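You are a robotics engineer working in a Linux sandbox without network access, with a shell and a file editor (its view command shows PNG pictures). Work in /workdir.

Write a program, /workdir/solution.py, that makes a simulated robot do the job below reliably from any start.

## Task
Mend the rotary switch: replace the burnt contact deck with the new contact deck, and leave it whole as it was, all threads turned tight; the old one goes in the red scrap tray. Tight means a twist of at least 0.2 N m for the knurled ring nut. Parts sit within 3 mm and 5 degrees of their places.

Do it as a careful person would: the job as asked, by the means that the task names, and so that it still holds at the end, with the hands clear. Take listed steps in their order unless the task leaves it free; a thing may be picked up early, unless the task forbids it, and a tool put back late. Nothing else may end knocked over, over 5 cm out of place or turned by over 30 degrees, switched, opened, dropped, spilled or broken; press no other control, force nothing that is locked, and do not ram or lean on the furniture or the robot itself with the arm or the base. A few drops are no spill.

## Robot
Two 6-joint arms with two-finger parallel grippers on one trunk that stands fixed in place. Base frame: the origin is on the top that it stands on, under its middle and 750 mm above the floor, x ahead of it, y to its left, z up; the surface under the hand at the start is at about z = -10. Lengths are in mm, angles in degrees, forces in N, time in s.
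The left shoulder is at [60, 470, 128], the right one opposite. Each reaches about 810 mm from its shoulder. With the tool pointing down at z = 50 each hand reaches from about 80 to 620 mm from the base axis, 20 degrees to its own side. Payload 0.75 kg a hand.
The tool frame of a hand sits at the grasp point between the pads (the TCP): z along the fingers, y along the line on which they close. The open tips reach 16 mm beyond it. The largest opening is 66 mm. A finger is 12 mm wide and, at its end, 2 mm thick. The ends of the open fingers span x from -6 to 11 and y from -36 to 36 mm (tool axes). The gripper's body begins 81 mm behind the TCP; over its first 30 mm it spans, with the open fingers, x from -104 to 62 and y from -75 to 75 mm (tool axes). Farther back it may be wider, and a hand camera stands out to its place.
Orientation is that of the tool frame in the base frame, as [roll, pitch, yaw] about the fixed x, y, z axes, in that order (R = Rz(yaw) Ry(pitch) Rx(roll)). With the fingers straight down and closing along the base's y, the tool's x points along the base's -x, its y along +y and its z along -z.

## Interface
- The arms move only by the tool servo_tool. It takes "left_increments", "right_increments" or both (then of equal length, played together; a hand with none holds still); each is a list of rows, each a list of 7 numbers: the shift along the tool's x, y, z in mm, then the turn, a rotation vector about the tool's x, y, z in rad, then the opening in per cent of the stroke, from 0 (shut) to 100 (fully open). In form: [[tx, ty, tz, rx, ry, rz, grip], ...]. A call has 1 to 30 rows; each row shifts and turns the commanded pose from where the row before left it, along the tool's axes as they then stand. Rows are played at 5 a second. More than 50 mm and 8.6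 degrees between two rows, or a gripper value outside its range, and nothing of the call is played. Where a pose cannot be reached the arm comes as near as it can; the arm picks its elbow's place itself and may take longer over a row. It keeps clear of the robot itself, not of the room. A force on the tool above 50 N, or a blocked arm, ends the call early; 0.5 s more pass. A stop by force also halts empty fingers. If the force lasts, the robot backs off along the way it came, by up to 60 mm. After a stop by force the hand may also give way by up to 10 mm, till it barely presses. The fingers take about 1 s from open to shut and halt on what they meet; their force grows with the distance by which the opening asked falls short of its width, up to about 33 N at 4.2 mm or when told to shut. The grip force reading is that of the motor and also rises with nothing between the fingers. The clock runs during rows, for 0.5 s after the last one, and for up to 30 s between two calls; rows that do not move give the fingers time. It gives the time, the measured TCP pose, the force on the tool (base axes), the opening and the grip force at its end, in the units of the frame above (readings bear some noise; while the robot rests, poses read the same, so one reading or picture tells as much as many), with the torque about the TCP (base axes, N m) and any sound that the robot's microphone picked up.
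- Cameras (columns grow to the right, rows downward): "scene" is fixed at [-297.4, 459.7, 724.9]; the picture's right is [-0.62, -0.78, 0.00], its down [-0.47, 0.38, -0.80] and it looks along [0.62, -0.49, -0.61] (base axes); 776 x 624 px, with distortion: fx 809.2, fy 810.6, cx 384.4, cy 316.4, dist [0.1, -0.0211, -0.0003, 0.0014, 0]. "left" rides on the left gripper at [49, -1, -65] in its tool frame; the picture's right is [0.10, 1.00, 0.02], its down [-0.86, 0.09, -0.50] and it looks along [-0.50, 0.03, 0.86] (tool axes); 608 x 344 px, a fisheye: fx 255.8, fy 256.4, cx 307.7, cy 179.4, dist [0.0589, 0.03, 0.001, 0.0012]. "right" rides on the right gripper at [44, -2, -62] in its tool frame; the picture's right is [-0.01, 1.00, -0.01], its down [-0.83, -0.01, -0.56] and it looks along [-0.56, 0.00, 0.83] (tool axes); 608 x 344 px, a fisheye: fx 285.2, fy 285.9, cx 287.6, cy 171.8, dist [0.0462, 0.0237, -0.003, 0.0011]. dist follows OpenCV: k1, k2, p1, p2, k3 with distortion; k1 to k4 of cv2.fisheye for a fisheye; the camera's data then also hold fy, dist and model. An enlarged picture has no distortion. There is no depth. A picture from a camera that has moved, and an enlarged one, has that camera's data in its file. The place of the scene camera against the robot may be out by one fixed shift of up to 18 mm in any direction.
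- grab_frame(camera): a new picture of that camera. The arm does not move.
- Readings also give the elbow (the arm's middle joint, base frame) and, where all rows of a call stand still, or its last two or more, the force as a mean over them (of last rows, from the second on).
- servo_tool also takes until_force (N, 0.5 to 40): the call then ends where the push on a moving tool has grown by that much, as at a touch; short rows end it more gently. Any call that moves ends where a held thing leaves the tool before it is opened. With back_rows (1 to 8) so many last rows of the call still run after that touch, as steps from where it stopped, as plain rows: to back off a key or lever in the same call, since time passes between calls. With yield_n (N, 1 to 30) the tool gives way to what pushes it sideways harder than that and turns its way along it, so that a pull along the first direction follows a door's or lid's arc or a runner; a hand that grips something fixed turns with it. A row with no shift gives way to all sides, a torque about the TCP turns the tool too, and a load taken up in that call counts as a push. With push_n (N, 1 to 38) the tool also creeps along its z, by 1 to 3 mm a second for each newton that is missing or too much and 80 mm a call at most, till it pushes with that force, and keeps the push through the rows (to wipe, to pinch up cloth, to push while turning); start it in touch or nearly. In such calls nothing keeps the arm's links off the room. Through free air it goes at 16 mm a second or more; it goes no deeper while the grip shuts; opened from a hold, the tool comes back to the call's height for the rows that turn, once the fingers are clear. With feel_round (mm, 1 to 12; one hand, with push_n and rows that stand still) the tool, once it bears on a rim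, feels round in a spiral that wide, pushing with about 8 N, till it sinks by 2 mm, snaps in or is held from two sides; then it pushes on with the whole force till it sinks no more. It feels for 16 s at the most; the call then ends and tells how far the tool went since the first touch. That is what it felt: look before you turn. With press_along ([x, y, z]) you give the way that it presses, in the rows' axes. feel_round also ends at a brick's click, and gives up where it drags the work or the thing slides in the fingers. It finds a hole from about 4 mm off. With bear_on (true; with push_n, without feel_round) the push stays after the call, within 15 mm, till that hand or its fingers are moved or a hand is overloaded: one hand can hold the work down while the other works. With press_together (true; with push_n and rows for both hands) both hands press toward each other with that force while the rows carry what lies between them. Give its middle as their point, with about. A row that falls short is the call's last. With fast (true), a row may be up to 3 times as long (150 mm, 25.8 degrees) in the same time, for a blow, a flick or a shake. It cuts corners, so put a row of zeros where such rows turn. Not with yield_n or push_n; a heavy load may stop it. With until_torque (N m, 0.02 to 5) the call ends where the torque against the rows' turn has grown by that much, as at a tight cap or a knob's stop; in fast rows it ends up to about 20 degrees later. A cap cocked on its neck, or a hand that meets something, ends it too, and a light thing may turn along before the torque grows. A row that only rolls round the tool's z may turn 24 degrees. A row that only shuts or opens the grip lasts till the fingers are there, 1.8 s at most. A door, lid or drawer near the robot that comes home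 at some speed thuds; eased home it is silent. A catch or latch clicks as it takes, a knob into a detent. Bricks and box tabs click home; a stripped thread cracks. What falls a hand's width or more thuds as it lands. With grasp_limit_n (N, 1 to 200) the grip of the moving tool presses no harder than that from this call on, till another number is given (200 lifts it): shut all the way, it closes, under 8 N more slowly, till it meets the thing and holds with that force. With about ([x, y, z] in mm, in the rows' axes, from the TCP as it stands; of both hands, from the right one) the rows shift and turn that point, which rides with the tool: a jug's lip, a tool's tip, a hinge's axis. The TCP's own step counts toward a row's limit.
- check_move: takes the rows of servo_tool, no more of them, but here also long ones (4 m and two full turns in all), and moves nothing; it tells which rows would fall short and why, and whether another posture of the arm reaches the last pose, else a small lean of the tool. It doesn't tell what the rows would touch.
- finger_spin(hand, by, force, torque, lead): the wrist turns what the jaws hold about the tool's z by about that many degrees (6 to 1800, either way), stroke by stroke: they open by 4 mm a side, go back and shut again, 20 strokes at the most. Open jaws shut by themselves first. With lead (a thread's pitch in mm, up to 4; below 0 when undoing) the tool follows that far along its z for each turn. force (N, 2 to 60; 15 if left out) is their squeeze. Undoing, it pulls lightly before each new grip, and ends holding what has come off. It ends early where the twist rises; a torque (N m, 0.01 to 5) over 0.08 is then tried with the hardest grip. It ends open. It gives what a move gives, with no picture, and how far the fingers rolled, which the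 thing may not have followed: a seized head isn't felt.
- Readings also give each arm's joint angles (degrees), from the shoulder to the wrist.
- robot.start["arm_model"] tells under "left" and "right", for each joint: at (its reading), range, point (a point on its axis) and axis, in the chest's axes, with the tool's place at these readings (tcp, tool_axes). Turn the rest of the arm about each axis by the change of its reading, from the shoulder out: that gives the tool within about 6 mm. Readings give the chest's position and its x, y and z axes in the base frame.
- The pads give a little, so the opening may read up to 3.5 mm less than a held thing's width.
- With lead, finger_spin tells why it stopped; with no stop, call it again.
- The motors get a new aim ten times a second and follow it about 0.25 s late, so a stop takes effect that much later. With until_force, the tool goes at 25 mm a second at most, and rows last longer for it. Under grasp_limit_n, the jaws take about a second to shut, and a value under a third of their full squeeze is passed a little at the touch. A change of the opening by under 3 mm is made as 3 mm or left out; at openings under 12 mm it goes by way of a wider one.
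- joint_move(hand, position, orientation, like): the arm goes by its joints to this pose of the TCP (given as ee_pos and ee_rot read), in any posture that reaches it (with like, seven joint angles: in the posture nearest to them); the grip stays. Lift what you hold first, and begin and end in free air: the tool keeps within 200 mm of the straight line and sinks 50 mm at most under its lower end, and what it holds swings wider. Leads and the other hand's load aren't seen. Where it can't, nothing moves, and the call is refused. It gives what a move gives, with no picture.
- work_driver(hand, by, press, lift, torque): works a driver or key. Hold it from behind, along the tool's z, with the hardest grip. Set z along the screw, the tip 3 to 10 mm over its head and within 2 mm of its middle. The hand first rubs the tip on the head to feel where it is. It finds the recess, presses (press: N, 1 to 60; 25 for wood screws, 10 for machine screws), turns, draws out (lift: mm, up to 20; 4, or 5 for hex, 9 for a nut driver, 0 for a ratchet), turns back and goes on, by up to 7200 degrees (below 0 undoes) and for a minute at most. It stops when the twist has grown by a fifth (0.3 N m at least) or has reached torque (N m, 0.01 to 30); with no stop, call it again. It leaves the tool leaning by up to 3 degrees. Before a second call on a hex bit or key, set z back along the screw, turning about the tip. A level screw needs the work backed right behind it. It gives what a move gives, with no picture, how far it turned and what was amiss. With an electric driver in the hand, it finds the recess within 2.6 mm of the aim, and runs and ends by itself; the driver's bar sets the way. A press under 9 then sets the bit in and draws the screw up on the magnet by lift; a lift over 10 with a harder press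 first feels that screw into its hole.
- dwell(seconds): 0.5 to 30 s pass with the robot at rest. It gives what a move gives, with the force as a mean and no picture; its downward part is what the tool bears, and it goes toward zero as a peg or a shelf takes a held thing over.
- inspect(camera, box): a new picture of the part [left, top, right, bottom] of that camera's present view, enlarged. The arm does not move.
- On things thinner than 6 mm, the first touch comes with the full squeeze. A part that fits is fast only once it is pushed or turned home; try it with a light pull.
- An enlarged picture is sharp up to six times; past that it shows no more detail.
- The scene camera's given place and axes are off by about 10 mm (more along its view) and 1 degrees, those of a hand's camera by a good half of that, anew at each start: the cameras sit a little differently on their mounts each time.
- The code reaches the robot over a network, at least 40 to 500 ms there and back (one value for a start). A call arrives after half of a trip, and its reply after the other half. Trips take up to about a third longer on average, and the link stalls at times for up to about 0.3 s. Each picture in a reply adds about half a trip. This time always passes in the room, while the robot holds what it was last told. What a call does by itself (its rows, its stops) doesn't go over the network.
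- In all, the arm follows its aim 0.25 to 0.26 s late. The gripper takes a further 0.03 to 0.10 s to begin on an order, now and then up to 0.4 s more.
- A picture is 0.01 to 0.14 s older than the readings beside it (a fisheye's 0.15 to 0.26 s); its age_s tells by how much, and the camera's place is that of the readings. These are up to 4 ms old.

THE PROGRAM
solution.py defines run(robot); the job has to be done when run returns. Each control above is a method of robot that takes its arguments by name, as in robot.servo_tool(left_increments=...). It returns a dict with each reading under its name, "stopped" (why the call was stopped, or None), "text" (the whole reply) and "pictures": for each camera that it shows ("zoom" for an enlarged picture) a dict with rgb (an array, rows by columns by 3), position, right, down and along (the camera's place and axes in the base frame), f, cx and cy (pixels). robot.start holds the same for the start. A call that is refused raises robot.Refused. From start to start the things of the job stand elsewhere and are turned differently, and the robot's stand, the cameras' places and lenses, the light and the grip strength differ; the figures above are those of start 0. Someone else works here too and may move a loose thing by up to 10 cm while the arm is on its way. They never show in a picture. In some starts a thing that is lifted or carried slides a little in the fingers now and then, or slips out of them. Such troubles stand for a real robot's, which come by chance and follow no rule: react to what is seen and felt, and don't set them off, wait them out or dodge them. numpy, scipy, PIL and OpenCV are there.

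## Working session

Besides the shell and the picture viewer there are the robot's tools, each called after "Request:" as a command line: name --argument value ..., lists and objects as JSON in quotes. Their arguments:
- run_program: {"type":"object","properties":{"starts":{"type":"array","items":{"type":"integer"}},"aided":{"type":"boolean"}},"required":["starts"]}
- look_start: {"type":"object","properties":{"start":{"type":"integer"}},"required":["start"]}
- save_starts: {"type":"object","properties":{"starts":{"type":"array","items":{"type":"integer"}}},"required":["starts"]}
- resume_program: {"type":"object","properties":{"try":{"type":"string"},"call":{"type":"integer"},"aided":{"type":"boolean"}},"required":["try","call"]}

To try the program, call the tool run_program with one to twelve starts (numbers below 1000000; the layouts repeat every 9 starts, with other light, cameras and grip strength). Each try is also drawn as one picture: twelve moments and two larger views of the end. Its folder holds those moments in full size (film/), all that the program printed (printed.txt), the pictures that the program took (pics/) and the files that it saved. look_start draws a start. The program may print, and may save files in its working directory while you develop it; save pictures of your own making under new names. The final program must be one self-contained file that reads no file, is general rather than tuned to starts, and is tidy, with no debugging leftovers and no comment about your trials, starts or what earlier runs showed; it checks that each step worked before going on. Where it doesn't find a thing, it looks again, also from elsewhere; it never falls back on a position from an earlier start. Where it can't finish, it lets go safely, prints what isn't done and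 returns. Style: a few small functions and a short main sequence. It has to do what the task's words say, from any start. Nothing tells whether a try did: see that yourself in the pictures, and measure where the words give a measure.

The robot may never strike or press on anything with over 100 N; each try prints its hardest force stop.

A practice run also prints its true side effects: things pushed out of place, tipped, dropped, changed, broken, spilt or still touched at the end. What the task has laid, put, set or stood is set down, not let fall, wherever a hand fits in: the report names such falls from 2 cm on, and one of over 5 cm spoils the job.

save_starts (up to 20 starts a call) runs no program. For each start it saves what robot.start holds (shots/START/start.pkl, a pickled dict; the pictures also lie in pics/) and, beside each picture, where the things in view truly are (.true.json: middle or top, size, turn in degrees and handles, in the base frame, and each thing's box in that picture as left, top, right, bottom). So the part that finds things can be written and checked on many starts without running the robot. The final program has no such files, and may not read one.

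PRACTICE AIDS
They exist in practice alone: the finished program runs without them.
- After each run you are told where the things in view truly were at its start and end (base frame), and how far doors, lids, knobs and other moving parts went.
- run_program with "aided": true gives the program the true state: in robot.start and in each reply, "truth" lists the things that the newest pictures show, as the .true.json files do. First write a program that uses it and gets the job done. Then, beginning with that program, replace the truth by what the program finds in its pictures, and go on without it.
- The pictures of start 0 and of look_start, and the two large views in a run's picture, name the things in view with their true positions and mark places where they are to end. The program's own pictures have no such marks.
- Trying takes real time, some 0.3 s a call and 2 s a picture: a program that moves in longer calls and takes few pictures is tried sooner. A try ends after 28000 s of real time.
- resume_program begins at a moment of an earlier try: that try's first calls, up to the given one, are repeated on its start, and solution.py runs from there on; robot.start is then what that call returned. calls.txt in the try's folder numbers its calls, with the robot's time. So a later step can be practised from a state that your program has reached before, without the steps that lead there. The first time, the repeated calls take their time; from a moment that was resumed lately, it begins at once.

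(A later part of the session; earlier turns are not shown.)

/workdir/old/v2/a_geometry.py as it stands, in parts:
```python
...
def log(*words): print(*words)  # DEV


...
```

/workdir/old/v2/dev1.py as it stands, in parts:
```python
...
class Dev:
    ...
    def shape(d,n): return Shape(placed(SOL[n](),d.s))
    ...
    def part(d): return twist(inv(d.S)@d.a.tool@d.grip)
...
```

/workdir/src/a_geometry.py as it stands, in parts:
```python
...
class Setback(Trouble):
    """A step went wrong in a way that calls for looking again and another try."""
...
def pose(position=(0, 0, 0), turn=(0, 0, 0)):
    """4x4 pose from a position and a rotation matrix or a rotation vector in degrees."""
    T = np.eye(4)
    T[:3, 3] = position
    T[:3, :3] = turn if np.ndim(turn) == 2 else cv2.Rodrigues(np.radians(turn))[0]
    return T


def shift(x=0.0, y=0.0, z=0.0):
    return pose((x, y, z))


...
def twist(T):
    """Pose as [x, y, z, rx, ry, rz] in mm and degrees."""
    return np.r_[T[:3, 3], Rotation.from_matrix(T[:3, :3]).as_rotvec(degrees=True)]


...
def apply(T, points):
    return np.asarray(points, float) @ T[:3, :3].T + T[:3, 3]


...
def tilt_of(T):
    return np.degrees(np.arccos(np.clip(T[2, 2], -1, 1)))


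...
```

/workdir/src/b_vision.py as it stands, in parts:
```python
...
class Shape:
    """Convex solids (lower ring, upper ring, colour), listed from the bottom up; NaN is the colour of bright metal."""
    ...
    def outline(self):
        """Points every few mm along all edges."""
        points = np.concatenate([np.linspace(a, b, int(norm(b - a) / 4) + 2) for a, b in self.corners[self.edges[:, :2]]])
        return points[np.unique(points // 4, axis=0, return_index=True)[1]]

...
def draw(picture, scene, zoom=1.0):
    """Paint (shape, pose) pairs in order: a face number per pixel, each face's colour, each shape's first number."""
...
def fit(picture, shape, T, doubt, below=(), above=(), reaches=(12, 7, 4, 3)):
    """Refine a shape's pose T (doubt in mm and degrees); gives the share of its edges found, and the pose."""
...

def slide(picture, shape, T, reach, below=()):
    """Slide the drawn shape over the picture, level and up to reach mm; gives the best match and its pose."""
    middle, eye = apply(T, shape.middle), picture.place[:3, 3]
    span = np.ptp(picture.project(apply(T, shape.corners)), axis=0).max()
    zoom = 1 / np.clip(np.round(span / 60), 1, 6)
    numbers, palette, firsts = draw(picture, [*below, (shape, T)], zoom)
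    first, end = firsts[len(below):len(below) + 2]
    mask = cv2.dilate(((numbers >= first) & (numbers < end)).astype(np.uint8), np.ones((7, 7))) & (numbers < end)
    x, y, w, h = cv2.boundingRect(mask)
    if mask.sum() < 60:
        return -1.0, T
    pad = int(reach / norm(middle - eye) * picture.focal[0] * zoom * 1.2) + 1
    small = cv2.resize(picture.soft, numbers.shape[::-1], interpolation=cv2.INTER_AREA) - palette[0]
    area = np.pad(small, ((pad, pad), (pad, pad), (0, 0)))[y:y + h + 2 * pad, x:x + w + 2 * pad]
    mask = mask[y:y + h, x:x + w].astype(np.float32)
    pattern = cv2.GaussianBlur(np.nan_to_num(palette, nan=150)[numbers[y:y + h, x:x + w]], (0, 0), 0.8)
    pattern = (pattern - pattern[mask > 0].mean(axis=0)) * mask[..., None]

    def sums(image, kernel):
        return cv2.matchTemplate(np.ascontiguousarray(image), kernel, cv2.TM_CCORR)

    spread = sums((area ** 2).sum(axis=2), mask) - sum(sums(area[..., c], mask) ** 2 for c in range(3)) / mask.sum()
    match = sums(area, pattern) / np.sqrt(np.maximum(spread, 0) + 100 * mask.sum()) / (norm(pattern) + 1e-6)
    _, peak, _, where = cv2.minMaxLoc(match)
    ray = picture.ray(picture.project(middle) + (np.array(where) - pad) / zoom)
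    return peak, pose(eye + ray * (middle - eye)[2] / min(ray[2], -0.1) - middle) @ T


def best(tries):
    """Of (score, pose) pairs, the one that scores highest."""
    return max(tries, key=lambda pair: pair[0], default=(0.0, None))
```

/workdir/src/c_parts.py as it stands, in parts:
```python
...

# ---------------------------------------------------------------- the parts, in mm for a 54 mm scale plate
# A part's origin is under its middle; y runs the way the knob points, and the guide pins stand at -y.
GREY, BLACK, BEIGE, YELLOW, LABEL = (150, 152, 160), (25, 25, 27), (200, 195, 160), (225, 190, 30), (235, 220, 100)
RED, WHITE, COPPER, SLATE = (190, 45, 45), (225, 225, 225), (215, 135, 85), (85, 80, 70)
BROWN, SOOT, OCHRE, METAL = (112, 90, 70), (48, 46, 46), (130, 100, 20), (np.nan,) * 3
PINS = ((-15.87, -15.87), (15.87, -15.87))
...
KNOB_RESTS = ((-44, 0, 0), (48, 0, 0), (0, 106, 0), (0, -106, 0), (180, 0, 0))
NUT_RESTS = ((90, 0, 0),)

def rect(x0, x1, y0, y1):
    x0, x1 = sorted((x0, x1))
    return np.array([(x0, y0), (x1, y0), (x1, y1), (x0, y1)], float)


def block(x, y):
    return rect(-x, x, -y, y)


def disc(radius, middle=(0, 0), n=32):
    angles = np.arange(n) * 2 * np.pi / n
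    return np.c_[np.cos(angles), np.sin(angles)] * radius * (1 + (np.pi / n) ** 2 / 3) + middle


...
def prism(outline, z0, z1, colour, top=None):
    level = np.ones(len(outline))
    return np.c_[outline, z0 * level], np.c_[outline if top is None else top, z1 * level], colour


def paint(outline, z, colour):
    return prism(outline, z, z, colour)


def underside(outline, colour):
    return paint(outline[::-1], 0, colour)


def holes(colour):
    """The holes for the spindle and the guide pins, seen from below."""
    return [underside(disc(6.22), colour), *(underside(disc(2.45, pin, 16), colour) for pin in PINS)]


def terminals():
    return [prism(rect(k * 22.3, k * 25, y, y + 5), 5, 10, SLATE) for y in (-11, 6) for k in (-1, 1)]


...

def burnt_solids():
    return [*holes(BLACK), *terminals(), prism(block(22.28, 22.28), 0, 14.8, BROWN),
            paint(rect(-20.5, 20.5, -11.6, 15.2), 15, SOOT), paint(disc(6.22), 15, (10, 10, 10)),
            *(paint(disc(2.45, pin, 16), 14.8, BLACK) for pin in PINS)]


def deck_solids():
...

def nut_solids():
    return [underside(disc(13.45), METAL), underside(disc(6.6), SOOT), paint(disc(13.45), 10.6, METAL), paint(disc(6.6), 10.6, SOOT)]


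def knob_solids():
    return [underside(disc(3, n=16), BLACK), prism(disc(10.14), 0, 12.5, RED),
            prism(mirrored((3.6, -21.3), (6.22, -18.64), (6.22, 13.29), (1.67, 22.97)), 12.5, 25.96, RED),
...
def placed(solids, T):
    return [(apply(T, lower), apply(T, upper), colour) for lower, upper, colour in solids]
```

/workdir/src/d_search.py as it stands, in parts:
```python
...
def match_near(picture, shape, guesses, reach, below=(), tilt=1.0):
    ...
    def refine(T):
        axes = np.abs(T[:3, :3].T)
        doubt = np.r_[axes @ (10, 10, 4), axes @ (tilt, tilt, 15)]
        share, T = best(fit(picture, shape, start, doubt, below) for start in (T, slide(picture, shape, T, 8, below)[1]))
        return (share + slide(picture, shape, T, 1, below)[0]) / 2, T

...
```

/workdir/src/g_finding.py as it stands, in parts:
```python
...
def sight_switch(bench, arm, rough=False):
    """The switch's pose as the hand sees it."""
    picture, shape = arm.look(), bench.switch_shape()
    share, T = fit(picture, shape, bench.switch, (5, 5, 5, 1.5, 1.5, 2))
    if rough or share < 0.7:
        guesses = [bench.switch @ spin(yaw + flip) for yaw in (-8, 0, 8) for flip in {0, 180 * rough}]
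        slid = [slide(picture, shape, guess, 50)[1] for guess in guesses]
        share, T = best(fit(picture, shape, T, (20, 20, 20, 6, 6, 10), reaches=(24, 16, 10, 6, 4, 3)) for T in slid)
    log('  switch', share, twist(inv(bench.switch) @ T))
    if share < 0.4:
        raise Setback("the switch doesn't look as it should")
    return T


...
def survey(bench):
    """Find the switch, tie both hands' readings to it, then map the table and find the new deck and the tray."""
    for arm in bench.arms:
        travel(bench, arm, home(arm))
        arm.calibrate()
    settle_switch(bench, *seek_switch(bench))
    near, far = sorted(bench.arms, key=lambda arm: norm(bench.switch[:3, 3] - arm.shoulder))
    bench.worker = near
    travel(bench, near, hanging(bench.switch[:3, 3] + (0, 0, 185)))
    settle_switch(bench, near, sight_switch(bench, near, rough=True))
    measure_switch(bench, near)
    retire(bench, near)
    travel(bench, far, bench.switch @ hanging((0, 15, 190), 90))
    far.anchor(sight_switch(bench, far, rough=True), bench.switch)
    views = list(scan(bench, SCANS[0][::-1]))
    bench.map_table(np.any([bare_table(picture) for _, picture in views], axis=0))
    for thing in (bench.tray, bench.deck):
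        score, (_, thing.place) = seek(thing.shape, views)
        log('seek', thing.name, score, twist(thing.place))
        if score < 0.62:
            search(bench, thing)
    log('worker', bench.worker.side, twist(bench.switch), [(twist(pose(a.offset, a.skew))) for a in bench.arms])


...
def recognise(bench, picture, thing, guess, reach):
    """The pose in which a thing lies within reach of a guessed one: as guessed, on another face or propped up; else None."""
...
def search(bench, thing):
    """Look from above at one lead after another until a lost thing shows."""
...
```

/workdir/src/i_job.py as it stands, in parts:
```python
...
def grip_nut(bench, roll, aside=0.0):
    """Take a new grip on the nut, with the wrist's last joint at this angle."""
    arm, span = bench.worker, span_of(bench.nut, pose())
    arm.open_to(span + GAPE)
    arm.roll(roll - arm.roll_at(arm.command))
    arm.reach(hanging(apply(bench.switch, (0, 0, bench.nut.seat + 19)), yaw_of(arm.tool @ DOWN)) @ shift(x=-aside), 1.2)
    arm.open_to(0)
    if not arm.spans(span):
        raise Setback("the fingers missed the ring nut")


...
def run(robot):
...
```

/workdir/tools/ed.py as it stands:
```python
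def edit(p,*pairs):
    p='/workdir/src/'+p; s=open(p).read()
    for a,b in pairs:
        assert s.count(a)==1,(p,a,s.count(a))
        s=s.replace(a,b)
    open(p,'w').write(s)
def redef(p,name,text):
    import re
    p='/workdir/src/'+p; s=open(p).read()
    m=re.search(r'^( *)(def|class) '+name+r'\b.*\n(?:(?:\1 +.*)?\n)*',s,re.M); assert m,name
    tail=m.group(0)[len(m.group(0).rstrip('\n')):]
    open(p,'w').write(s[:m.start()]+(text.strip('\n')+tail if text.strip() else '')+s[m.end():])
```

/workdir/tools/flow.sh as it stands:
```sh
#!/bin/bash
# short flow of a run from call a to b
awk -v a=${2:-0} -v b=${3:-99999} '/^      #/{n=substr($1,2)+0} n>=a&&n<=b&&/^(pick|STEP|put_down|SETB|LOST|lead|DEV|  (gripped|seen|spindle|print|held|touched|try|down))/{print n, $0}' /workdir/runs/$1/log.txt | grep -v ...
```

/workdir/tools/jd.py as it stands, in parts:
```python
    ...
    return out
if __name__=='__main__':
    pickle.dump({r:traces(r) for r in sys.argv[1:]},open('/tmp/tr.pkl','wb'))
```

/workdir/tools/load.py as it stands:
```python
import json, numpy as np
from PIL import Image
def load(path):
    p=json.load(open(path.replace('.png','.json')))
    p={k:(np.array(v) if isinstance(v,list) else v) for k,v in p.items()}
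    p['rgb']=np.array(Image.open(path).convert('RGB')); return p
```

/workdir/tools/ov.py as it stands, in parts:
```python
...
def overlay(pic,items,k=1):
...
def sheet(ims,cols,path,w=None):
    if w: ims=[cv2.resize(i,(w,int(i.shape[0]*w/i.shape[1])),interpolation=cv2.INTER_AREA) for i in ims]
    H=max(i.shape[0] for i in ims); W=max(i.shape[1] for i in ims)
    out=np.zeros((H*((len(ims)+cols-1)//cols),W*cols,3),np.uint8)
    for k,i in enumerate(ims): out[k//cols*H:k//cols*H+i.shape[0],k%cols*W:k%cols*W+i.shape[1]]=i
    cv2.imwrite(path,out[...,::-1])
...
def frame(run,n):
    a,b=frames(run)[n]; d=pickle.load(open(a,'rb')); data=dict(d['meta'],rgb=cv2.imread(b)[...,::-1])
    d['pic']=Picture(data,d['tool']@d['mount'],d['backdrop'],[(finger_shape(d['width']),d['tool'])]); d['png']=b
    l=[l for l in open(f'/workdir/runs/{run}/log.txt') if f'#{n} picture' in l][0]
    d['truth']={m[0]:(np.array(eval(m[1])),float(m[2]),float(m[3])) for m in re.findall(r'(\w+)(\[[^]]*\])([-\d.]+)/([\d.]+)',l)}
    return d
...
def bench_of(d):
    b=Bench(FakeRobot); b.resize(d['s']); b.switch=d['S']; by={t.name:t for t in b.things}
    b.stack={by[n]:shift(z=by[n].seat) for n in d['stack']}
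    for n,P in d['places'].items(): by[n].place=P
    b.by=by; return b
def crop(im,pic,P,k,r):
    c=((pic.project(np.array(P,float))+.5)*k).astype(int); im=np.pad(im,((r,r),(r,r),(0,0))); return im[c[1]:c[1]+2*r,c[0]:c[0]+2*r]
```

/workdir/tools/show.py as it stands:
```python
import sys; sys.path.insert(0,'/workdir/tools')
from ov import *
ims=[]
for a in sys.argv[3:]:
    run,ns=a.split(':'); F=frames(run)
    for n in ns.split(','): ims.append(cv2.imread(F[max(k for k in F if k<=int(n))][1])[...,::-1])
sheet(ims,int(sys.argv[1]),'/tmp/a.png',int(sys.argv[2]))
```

View /tmp/a.png

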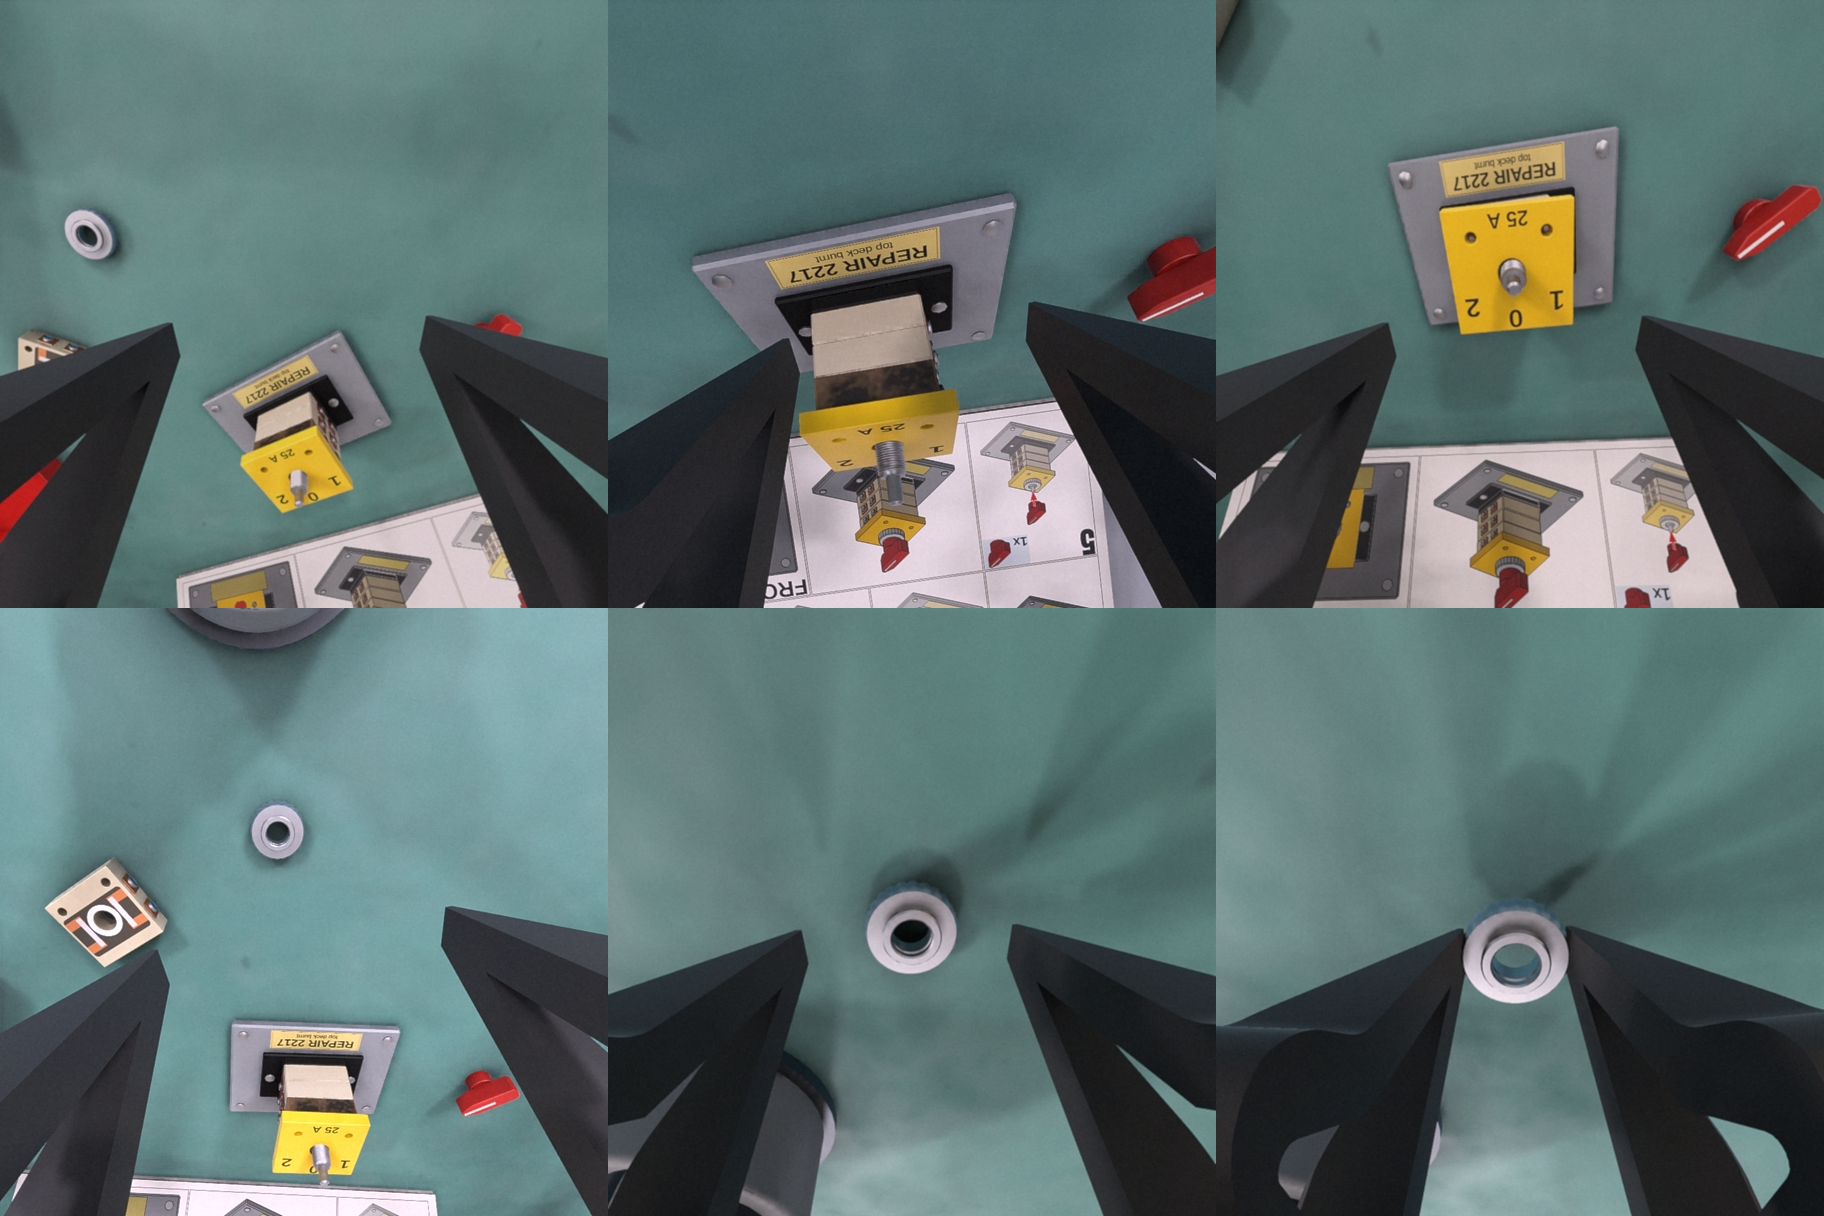

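```bash
cd /workdir; tools/flow.sh 032_start47 300 1100 "gripped|touched|print|down \[|try|held|STEP" | cut -c1-110 | grep -vE "seen [a-z ]+ 0\.[89]" | sed -n '1,200p' | grep -A75 "pick right burnt" | head -80; grep -E "stopped" runs/032_start47/log.txt | grep '#' | cut -c1-260
```

```text
395 pick right burnt deck 180.0 0.0 0.12 [310.7 -21.2 49.3 -0. -0. -103.7]
420 DEV drop burnt deck 12 14
421 SETBACK the burnt deck has slipped from the fingers
424 LOST burnt deck [270.15 -353.3 168.3 18.0 -178.9 -1.2]
427 lead burnt deck [270.15 -353.3 0. ] right 9.97
432 seen burnt deck 0.37 [50.2 0.4 -1.2 0.1 -0.1 -75.5]
432 seen more (0,) 0.39 [320.4 -352.9 -1.2] 0.14
432 seen more (20, 45) 0.41 [320.4 -352.9 -1.2] 0.14
459 lead burnt deck [164. 364. 0.] left 101.46
459 lead burnt deck [352. -244. 0.] right 0.31
464 seen burnt deck 0.37 [-126.4 66.2 -0.1 0. 0.0 0.5]
464 seen more (0,) 0.54 [320.1 -332.8 19.2] 92.08
464 seen more (20, 45) 0.71 [455.4 -151.0 15.6] 43.88
464 lead burnt deck [-60. 332. 0.] left 67.36
464 lead burnt deck [-60. 332. 0.] left 67.36
464 lead burnt deck [-60. 264. 0.] left 11.8
472 seen burnt deck 0.27 [-7.9 -144.5 0.0 -0.0 0. 75.9 ]
472 seen more (0,) 0.29 [-67.9 119.4 0.0] 0.02
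472 seen more (20, 45) 0.31 [-67.9 119.4 0.0] 0.02
472 lead burnt deck [616. -456. 0.] right 27.19
476 SETBACK stopped in row 17 (right hand): the force on the tool passed its limit at 69 N (the readings are f
482 lead burnt deck [270.15 -353.3 0. ] right 9.97
487 seen burnt deck 0.38 [50.3 0.4 -0.9 0.0 -0.0 -75.8]
487 seen more (0,) 0.4 [320.46 -352.8 -0.9] 0.1
487 seen more (20, 45) 0.42 [320.4 -352.8 -0.9] 0.1
514 lead burnt deck [164. 364. 0.] left 101.46
514 lead burnt deck [-60. 332. 0.] left 67.36
514 lead burnt deck [-60. 284. 0.] left 28.85
519 seen burnt deck 0.15 [143.3 28.7 -0. 0. 0. 180. ]
519 seen more (0,) 0.31 [-93.1 352.4 25.2 ] 82.16
519 seen more (20, 45) 0.33 [-93.1 352.4 25.2 ] 82.16
519 lead burnt deck [-60. 332. 0.] left 67.36
519 lead burnt deck [-60. 260. 0.] left 8.33
524 seen burnt deck 0.19 [149.9 35.0 0.0 -0.0 0. -1.3]
524 seen more (0,) 0.22 [-58.9 108.1 -0.1 ] 0.02
524 seen more (20, 45) 0.24 [-58.9 108.1 -0.1 ] 0.02
524 lead burnt deck [400. 200. 0.] left 0.37
529 seen burnt deck 0.38 [82.7 4.8 -1.3 0.7 0.4 68.7 ]
529 seen more (0,) 0.4 [482.73 204.8 -1.3] 0.77
529 seen more (20, 45) 0.55 [460.8 84.3 18.4] 40.26
529 lead burnt deck [262.17 -9.3 3. ] left 0.27
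534 seen burnt deck 0.21 [54.5 -128.6 -0. -0. -0. -90. ]
534 seen more (0,) 0.44 [399.1 16.3 28.4] 89.82
534 seen more (20, 45) 0.46 [399.1 16.3 28.4] 89.82
534 lead burnt deck [297.71 -74.6 6. ] right 0.09
542 seen burnt deck 0.2 [-88.25 132.1 0.2 -0.0 -0.0 61.0]
542 seen more (0,) 0.35 [423.6 -30.0 28.6 ] 90.0
542 seen more (20, 45) 0.48 [299.4 -65.7 20.7] 32.34
542 lead burnt deck [359.32 -33.0 3. ] right 4.02
547 seen burnt deck 0.23 [-67.6 127.6 -0. 0. 0. 90. ]
547 seen more (0,) 0.48 [342.1 -36.5 25.6] 90.68
547 seen more (20, 45) 0.5 [342.19 -36.5 25.6] 90.68
547 lead burnt deck [323.78 32.2 6. ] left 0.22
555 seen burnt deck 0.3 [85.65 1.2 -0.1 -0.0 0.0 -95.5 ]
555 seen more (0,) 0.49 [328.6 30.0 31.2 ] 94.81
555 seen more (20, 45) 0.51 [319.6 21.6 19.8] 33.87
555 lead burnt deck [310.75 -21.2 49.3] right 0.3
563 seen burnt deck 0.23 [33.4 -5.2 0.3 -0.1 0.0 -149.4]
563 seen more (0,) 0.41 [343.9 -31.8 73.8] 95.68
563 seen more (20, 45) 0.43 [343.9 -31.8 73.8] 95.68
563 lead burnt deck [245.51 -361.8 -1.5] right 35.56
563 lead burnt deck [242.75 -172.2 0.6 ] right 0.04
568 seen burnt deck 0.31 [148.8 50.3 0. -0. -0. -150. ]
568 seen more (0,) 0.44 [369.7 -150.4 25.9] 90.0
568 seen more (20, 45) 0.46 [369.7 -150.4 25.9] 90.0
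568 lead burnt deck [156.13 -114.1 2.2] right 0.22
573 seen burnt deck 0.39 [29.2 154.3 -0. -0. -0. -120. ]
573 seen more (0,) 0.51 [196.8 -125.2 24.3] 99.11
573 seen more (20, 45) 0.53 [196.8 -125.2 24.3] 99.11
573 lead burnt deck [382.32 -289.5 0.4] right 0.38
579 seen burnt deck 0.35 [-29.2 64.3 0.7 0.0 -0.0 38.9]
579 seen more (0,) 0.51 [315.1 -341.6 10.2] 5.95
579 seen more (20, 45) 0.57 [310.2 -342.3 13.9] 30.71
579 pick right burnt deck 90.0 20.0 1.27 [310.2 -342.3 13.9 -26.1 20.4 -76.2]
584 seen burnt deck 0.59 [2.0 1.2 0.8 -0.6 0.3 -0.0]
584 seen more (0,) 0.61 [312.2 -344.0 14.1] 31.37
584 seen more (20, 45) 0.63 [312.2 -344.0 14.1] 31.37
588 seen burnt deck 0.58 [0.0 0.1 0.3 -0.3 -0.0 -0.1 ]
588 seen more (0,) 0.6 [312.56 -344.0 14.3] 31.7
588 seen more (20, 45) 0.62 [312.5 -344.0 14.3] 31.7
      #243 r t344.4 n14 [292.8, -17.2, 83.8] [178.9, -2.4, -117.7] F [-3.0, -7.6, -3.1] M [0.29, -0.16, 0.02] w 0.0 stopped in row 8 (right hand): the held thing left the tool; the commanded pose is now the measured one
      #476 r t670.1 n17 [544.1, -429.4, 161.8] [177.5, 0.7, -73.0] F [3.3, 0.4, 8.2] M [0.18, -1.39, 0.06] w 66.0 stopped in row 17 (right hand): the force on the tool passed its limit at 69 N (the readings are from after the stop); the commanded pose is now t
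      #975 r t1551.5 n17 [545.0, -435.3, 168.9] [178.7, -1.1, -74.2] F [9.1, 0.2, 8.6] M [-0.06, -0.6, 0.12] w 66.0 stopped in row 16 (right hand): the force on the tool passed its limit at 67 N (the readings are from after the stop); the commanded pose is now
```

```bash
cd /workdir && grep -E "#(432|588|1090) picture" runs/032_start47/log.txt | grep -oE "#[0-9]+|burnt\S+ \S+ \S+" | tr '\n' ' '; echo; tools/flow.sh 032_start47 588 680 "touched|print|down \[|try|STEP|more" | cut -c1-110; echo;  tools/flow.sh 032_start49 930 1100 "touched|print|down \[|try|STEP" | cut -c1-110 | tail -42; python tools/show.py 3 500 032_start47:432,588,450,447 032_start49:1100,1180
```

```text
#432 burnt[315.0, -342.0, 9.0]-79.0/31 #588 burnt[315.0, -342.0, 9.0]-79.0/31 #1090 burnt[327.0, -361.0, -1.0]-157.0/0 
588 seen burnt deck 0.58 [0.0 0.1 0.3 -0.3 -0.0 -0.1 ]
594 gripped 49.4 50.72 [0.1 0.6 0.5 -0.3 0.0 0.0]
597 held burnt deck 0.6 moved [-0.12 0.1 0.0 -0.3 0.3 0.0] in tool [5.0 0.0 20.5] w 49.4
597 put_down right burnt deck [395.99 -375.9 0.1 0.2 0.3 -74.9] 0.38
598 DEV drop burnt deck 2 4
599 SETBACK the burnt deck has slipped from the fingers
602 LOST burnt deck [392.85 -375.2 154.7 -22.9 177.1 -0.0]
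605 lead burnt deck [392.85 -375.2 0. ] right 0.44
611 seen burnt deck 0.42 [-127.2 70.6 0.1 -0. -0.0 -23.3]
638 lead burnt deck [164. 364. 0.] left 101.46
638 lead burnt deck [352. -244. 0.] right 0.31
643 seen burnt deck 0.45 [-126.7 71.4 0.3 0. -0.0 -177.2]
643 lead burnt deck [-60. 332. 0.] left 67.36
643 lead burnt deck [-60. 332. 0.] left 67.36
643 lead burnt deck [-60. 256. 0.] left 4.85
651 seen burnt deck 0.18 [146.6 37.9 0.3 -0.0 0.0 32.2]
651 lead burnt deck [268. 520. 0.] left 36.71
651 lead burnt deck [262.17 -9.3 3. ] left 0.27
656 seen burnt deck 0.25 [71.0 -137.5 -0. 0. 0. 30. ]
656 lead burnt deck [297.71 -74.6 6. ] right 0.09
664 seen burnt deck 0.19 [-87.7 131.5 0.2 -0.0 -0.0 60.9 ]
664 lead burnt deck [359.32 -33.0 3. ] right 4.02
669 seen burnt deck 0.23 [-66.8 131.7 -0. 0. 0. 90. ]
669 lead burnt deck [323.78 32.2 6. ] left 0.22
677 seen burnt deck 0.42 [-11.1 -24.4 -0.4 0.1 -0. 153.1]
677 lead burnt deck [310.75 -21.2 49.3] right 0.3

930 seen knob 0.77 [-3.1 1.0 -0.5 0.2 -0.3 -0.1]
933 seen knob 0.83 [0.7 0.3 -0.0 -0.0 -0.5 -0.2]
944 gripped 46.4 46.8 [1.5 0.51 0.0 -0.0 -0.1 0.4]
947 held knob 0.59 moved [3.8 -0.5 0.2 0.4 -0.0 -0.0] in tool [-15.1 0.5 7.2] w 46.4
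947 put_down left knob [252.89 240.2 13.9 136.1 17.6 -102.6] 106.0
952 held knob 0.61 moved [-3.2 -0.6 -0.4 0.0 -0.1 -0.1 ] in tool [-14.0 1.1 4.1] w 46.4
967 pick left knob -0.0 62.0 3.71 [251.6 240.6 13.2 135.6 16.7 -102.6]
973 seen knob 0.71 [2.7 -7.9 1.4 -0.5 0.7 -1.8]
973 seen more (0,) 0.8 [248.98 248.1 11.3] 109.66
973 SETBACK the knob calls for another grasp
979 pick left knob 180.0 118.0 8.47 [248.9 248.1 11.3 139.7 20.8 -98.8]
985 seen knob 0.73 [-3.5 7.3 -1.5 1.0 -1.3 1.0]
985 seen more (0,) 0.81 [251.2 241.2 13.3] 104.79
989 seen knob 0.78 [0.1 0.6 -0.5 -0.0 -0.0 -0.1]
1000 gripped 46.4 46.8 [-0. -0.28 -1.1 -0.1 -0.3 0.1]
1003 held knob 0.59 moved [3.6 -0.3 0.6 0.3 0.1 -0.0] in tool [-16.4 0.4 5.9] w 46.4
1003 put_down left knob [252.88 240.2 13.9 136.0 17.6 -102.5] 106.0
1006 held knob 0.61 moved [0.0 -0.0 0.0 0.0 0.0 0.0] in tool [-16.4 0.4 6.0] w 46.4
1021 pick left knob -0.0 62.0 3.71 [251. 239.2 10.2 136.1 17.1 -102.8]
1027 seen knob 0.7 [0.06 -8.5 1.0 -0.5 0.2 -1.0]
1027 seen more (0,) 0.79 [247.8 247.3 11.1] 109.62
1027 SETBACK the knob calls for another grasp
1033 pick left knob 180.0 118.0 8.47 [247.8 247.3 11.1 139.9 21.7 -99.3]
1039 seen knob 0.76 [-3.1 7.1 -1.2 1.0 -1.8 2.5]
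1042 seen knob 0.82 [0.2 0.2 -0.2 -0.3 -0.6 0.8]
1054 gripped 46.4 46.8 [-1.59 -0.5 -1.8 -0.3 -0.1 -0.4]
1057 held knob 0.62 moved [-2.7 0.2 -0.6 0.7 -0.4 -0.3] in tool [-16.1 -0.0 -0.8] w 46.4
1057 put_down left knob [252.91 240.1 14.0 136.4 17.6 -102.9] 105.99
1060 held knob 0.61 moved [-0. 0.1 0.0 0.0 -0.3 -0.4] in tool [-16.1 -0.1 -0.8] w 46.4
1072 pick left knob -0.0 62.0 3.72 [252.7 239.6 16.5 136.6 17.3 -103.4 ]
1078 seen knob 0.72 [6.1 -8.3 1.8 -0.9 0.9 -2.0]
1078 seen more (0,) 0.79 [250.6 247.7 11.0] 108.81
1078 SETBACK the knob calls for another grasp
1084 pick left knob 180.0 118.0 8.47 [250.6 247.7 11.0 139.2 19.6 -100.0]
1090 seen knob 0.74 [-3.4 6.8 -1.3 1.0 -0.7 0.7 ]
1090 seen more (0,) 0.81 [252.5 241.2 13.1] 104.83
1093 seen knob 0.79 [-0.1 0.8 -0.9 0.0 -0.1 -0.2 ]
```

View /tmp/a.png

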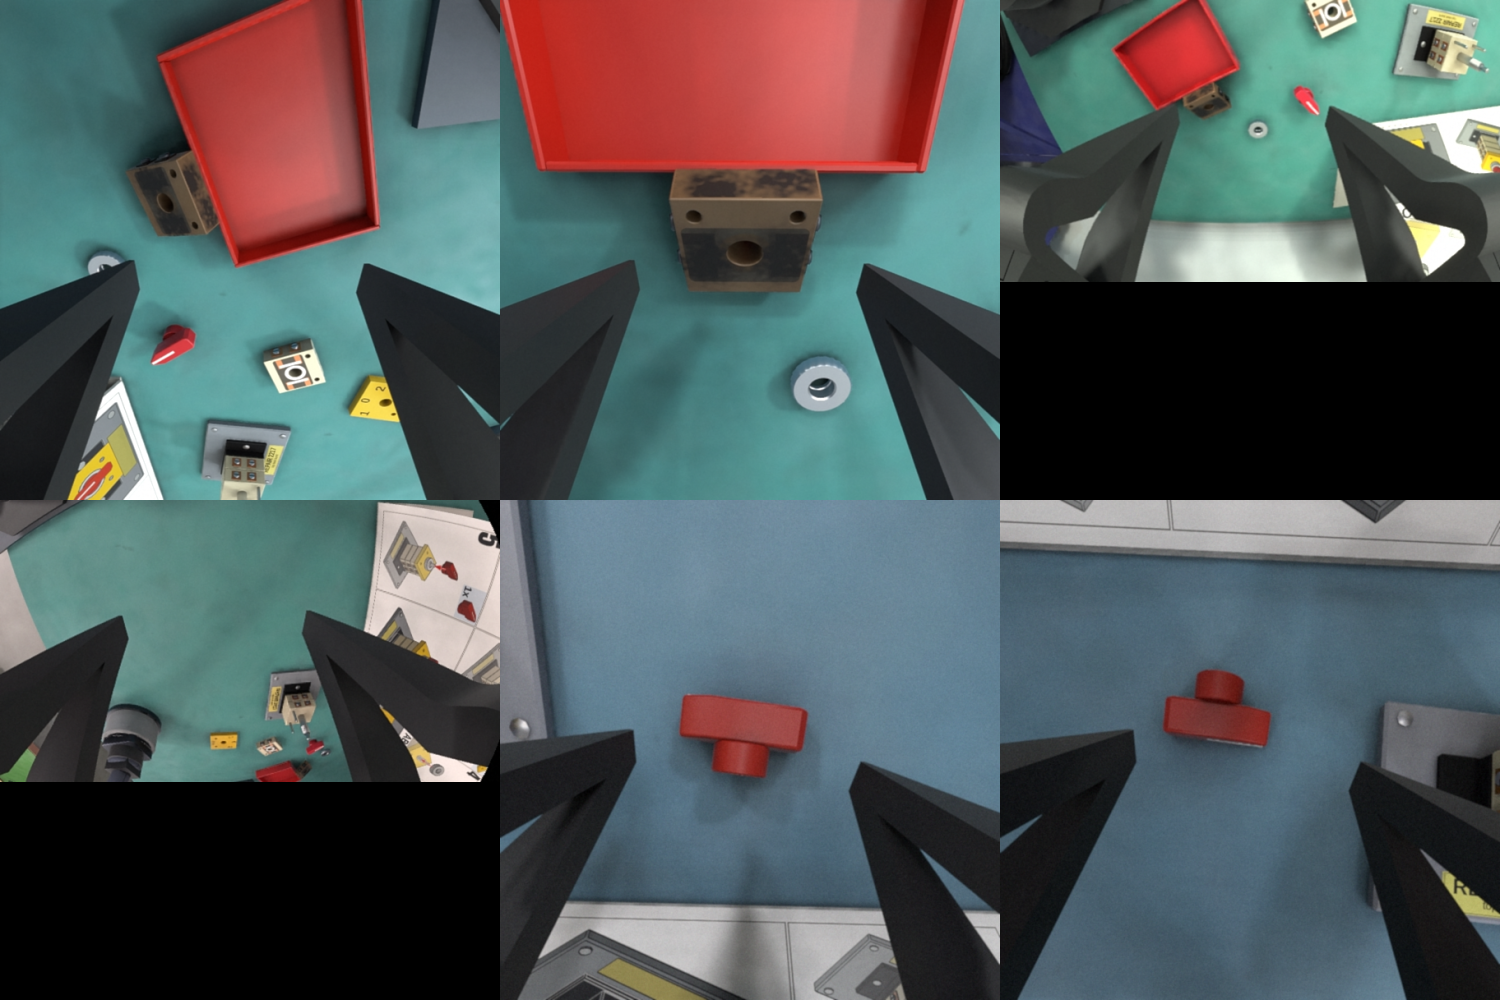

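```bash
cd /workdir && cat > /tmp/t5.py <<'E'
import sys; sys.path.insert(0,'/workdir/tools')
from ov import *
D=[frame('032_start46',n) for n in (626,630,687,690,703,706,736,740)]
def nut(R,r,h,hole):
    return [underside(disc(hole),SOOT),underside(disc(r),METAL),paint(disc(R)[::-1],h,METAL),paint(disc(R),10.6,METAL),paint(disc(hole),10.6,SOOT)]
G=[]
for d in D:
    b=bench_of(d); P=b.nut.place if b.nut.place is not None else d['tool']@d['grip']
    P=fit(d['pic'],b.nut.shape,slide(d['pic'],b.nut.shape,P,15)[1],(5,5,5,.1,.1,.1))[1]; G.append(P@pose((0,0,14.6*d['s']),(180,0,0)))
def ev(p):
    out=[]
    for d,T in zip(D,G):
        sh=Shape(placed(nut(*p),np.diag([d['s']]*3+[1]))); out.append(fit(d['pic'],sh,T,(3,3,3,.3,.3,.1),reaches=(6,4,3)))
    return sh,out
for r in (8.3,8.7,9.1,9.5):
    print(r,[round(np.mean([o[0] for o in ev((13.45,r,h,6.6))[1]]),2) for h in (2,2.5,3,3.5,4,4.5)])
print([round(np.mean([o[0] for o in ev((13.45,9.1,3,x))[1]]),2) for x in (6,6.3,6.6,6.9,7.2)])
sh,out=ev((13.45,9.1,3,6.6)); print([twist(o[1])[:3] for o in out])
sheet([crop(overlay(d['pic'],[(sh,o[1])],3),d['pic'],o[1][:3,3],3,190) for d,o in zip(D,out)][::2],4,'/tmp/a.png')
E
python /tmp/t5.py
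```

```text
8.3 [np.float64(0.8), np.float64(0.78), np.float64(0.72), np.float64(0.77), np.float64(0.76), np.float64(0.74)]
8.7 [np.float64(0.76), np.float64(0.83), np.float64(0.87), np.float64(0.84), np.float64(0.8), np.float64(0.75)]
9.1 [np.float64(0.79), np.float64(0.84), np.float64(0.84), np.float64(0.85), np.float64(0.79), np.float64(0.76)]
9.5 [np.float64(0.79), np.float64(0.79), np.float64(0.72), np.float64(0.68), np.float64(0.68), np.float64(0.69)]
[np.float64(0.88), np.float64(0.93), np.float64(0.84), np.float64(0.71), np.float64(0.7)]
[array([115.76,  27.85,   9.49]), array([116.47,  26.27,   9.6 ]), array([114.86,  27.97,   9.82]), array([115.21,  26.75,   9.73]), array([113.63,  26.02,  23.11]), array([114.78,  29.24,  33.42]), array([115.26,  28.58,   9.58]), array([115.7 ,  27.03,   9.21])]
```

View /tmp/a.png

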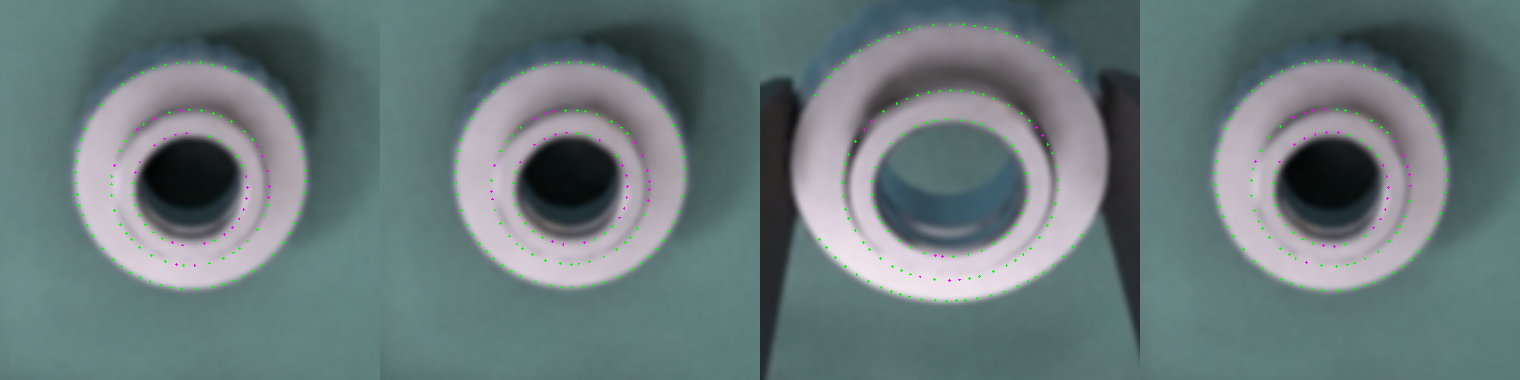

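```bash
cd /workdir && python - <<'E'
import sys; sys.path.insert(0,'tools')
from ed import *
redef('c_parts.py','nut_solids','''
def nut_solids():
    """The nut's faces alone, for its sides mirror what is round them."""
    return [underside(disc(6.3), SOOT), underside(disc(8.85), METAL), underside(disc(13.45), METAL, 3),
            paint(disc(13.45), 10.6, METAL), paint(disc(6.6), 10.6, SOOT)]
''')
redef('c_parts.py','underside','''
def underside(outline, colour, z=0):
    return paint(outline[::-1], z, colour)
''')
redef('c_parts.py','burnt_solids','''
def burnt_solids():
    return [*holes(BLACK), *terminals(), prism(block(22.28, 22.28), 0, 14.8, SLATE), paint(block(22.28, 22.28), 14.8, BROWN),
            paint(rect(-20.5, 20.5, -11.6, 15.2), 15, SOOT), paint(disc(6.22), 15, (10, 10, 10)),
            *(paint(disc(2.45, pin, 16), 14.8, BLACK) for pin in PINS)]
''')
edit('c_parts.py',("NUT_RESTS = ((90, 0, 0),)","NUT_RESTS = ((90, 0, 0), (180, 0, 0))"))
edit('b_vision.py',('''def slide(picture, shape, T, reach, below=()):
    """Slide the drawn shape over the picture, level and up to reach mm; gives the best match and its pose."""''','''def slide(picture, shape, T, reach, below=(), absent=False):
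    """Slide the drawn shape, or else what it covers, over the picture by up to reach mm; gives the best match and its pose."""'''),
("    pad = int(reach /","    if absent:\n        numbers, palette, _ = draw(picture, below, zoom)\n    pad = int(reach /"))
edit('d_search.py',("        return (share + slide(picture, shape, T, 1, below)[0]) / 2, T","""        match, without = slide(picture, shape, T, 1, below)[0], slide(picture, shape, T, 8, below, absent=True)[0]
        return (share + match) / 2 - 2 * max(0, without - match + 0.05), T"""))
edit('g_finding.py',("        share, T = best(fit(picture, shape, T, (20, 20, 20, 6, 6, 10), reaches=(24, 16, 10, 6, 4, 3)) for T in slid)",
"        fits = [fit(picture, shape, T, (20, 20, 20, 6, 6, 10), reaches=(24, 16, 10, 6, 4, 3)) for T in slid]\n        share, T = best([(share, T), *fits])"),("    if share < 0.4:\n        raise Setback(\"the switch","    if share < 0.3:\n        raise Setback(\"the switch"))
E
cat > tools/evalrec.py <<'E'
"""re-run recognise on logged pictures: args run:n:part[:x:y] (default spot = truth)"""
import sys; sys.path.insert(0,'/workdir/tools')
from ov import *
import g_finding
KEY={'burnt':'burnt deck','deck':'new deck','plat':'scale plate','nut':'ring nut','knob':'knob'}
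def one(a):
    run,n,p,*xy=a.split(':'); run=run.replace('_','_start'); d=frame(run,int(n)); b=bench_of(d); t=d['truth'][p]; part=b.by[KEY[p]]
    first=re.search(r'plat(\[[^]]*\])',open(f'/workdir/runs/{run}/log.txt').read()); off=b.switch[:2,3]-eval(first[1])[:2]
    spot=np.array(xy,float) if xy else t[0][:2]+off+(8,-8); L=[]; g_finding.log=lambda *w:L.append(w[2]); t0=time.time()
    T=recognise(b,d['pic'],part,shift(*spot),30)
    print(a,'true tilt',t[2],np.round(L,2),None if T is None else (round(tilt_of(T)),apply(T,part.shape.middle)[:2]-t[0][:2]-off),round(time.time()-t0,1))
    return crop(overlay(d['pic'],[(part.shape,T)] if T is not None else [],2),d['pic'],np.r_[spot,5],2,220)
if __name__=='__main__': sheet([one(a) for a in sys.argv[1:]],5,'/tmp/a.png',330)
E
python tools/evalrec.py 032_46:229:nut 032_46:306:nut 032_46:690:nut 032_46:229:nut:243:91 032_46:237:nut:249:122 032_46:274:nut:320:50 032_46:274:nut:311:88 032_45:237:nut 032_47:432:burnt 032_47:579:burnt 032_47:588:burnt 032_47:611:burnt 032_47:1090:burnt 032_47:555:burnt:323:32 032_48:132:knob
```

```text
032_46:229:nut true tilt 180.0 [0.76] (0, array([-2.71,  0.28])) 0.3
032_46:306:nut true tilt 180.0 [0.61 0.79] (178, array([5.03, 0.36])) 1.3
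032_46:690:nut true tilt 180.0 [0.75] (1, array([-4.21, -3.27])) 0.2
032_46:229:nut:243:91 true tilt 180.0 [-0.06  0.18  0.2 ] None 5.5
032_46:237:nut:249:122 true tilt 180.0 [-0.04  0.3   0.32] None 6.4
032_46:274:nut:320:50 true tilt 180.0 [-0.39  0.18  0.2 ] None 4.2
032_46:274:nut:311:88 true tilt 180.0 [0.18 0.2  0.22] None 4.0Traceback (most recent call last):
  File "/workdir/tools/evalrec.py", line 13, in <module>
    if __name__=='__main__': sheet([one(a) for a in sys.argv[1:]],5,'/tmp/a.png',330)
                                    ~~~^^^
  File "/workdir/tools/evalrec.py", line 7, in one
    run,n,p,*xy=a.split(':'); run=run.replace('_','_start'); d=frame(run,int(n)); b=bench_of(d); t=d['truth'][p]; part=b.by[KEY[p]]
                                                                                                   ~~~~~~~~~~^^^
KeyError: 'nut'
```

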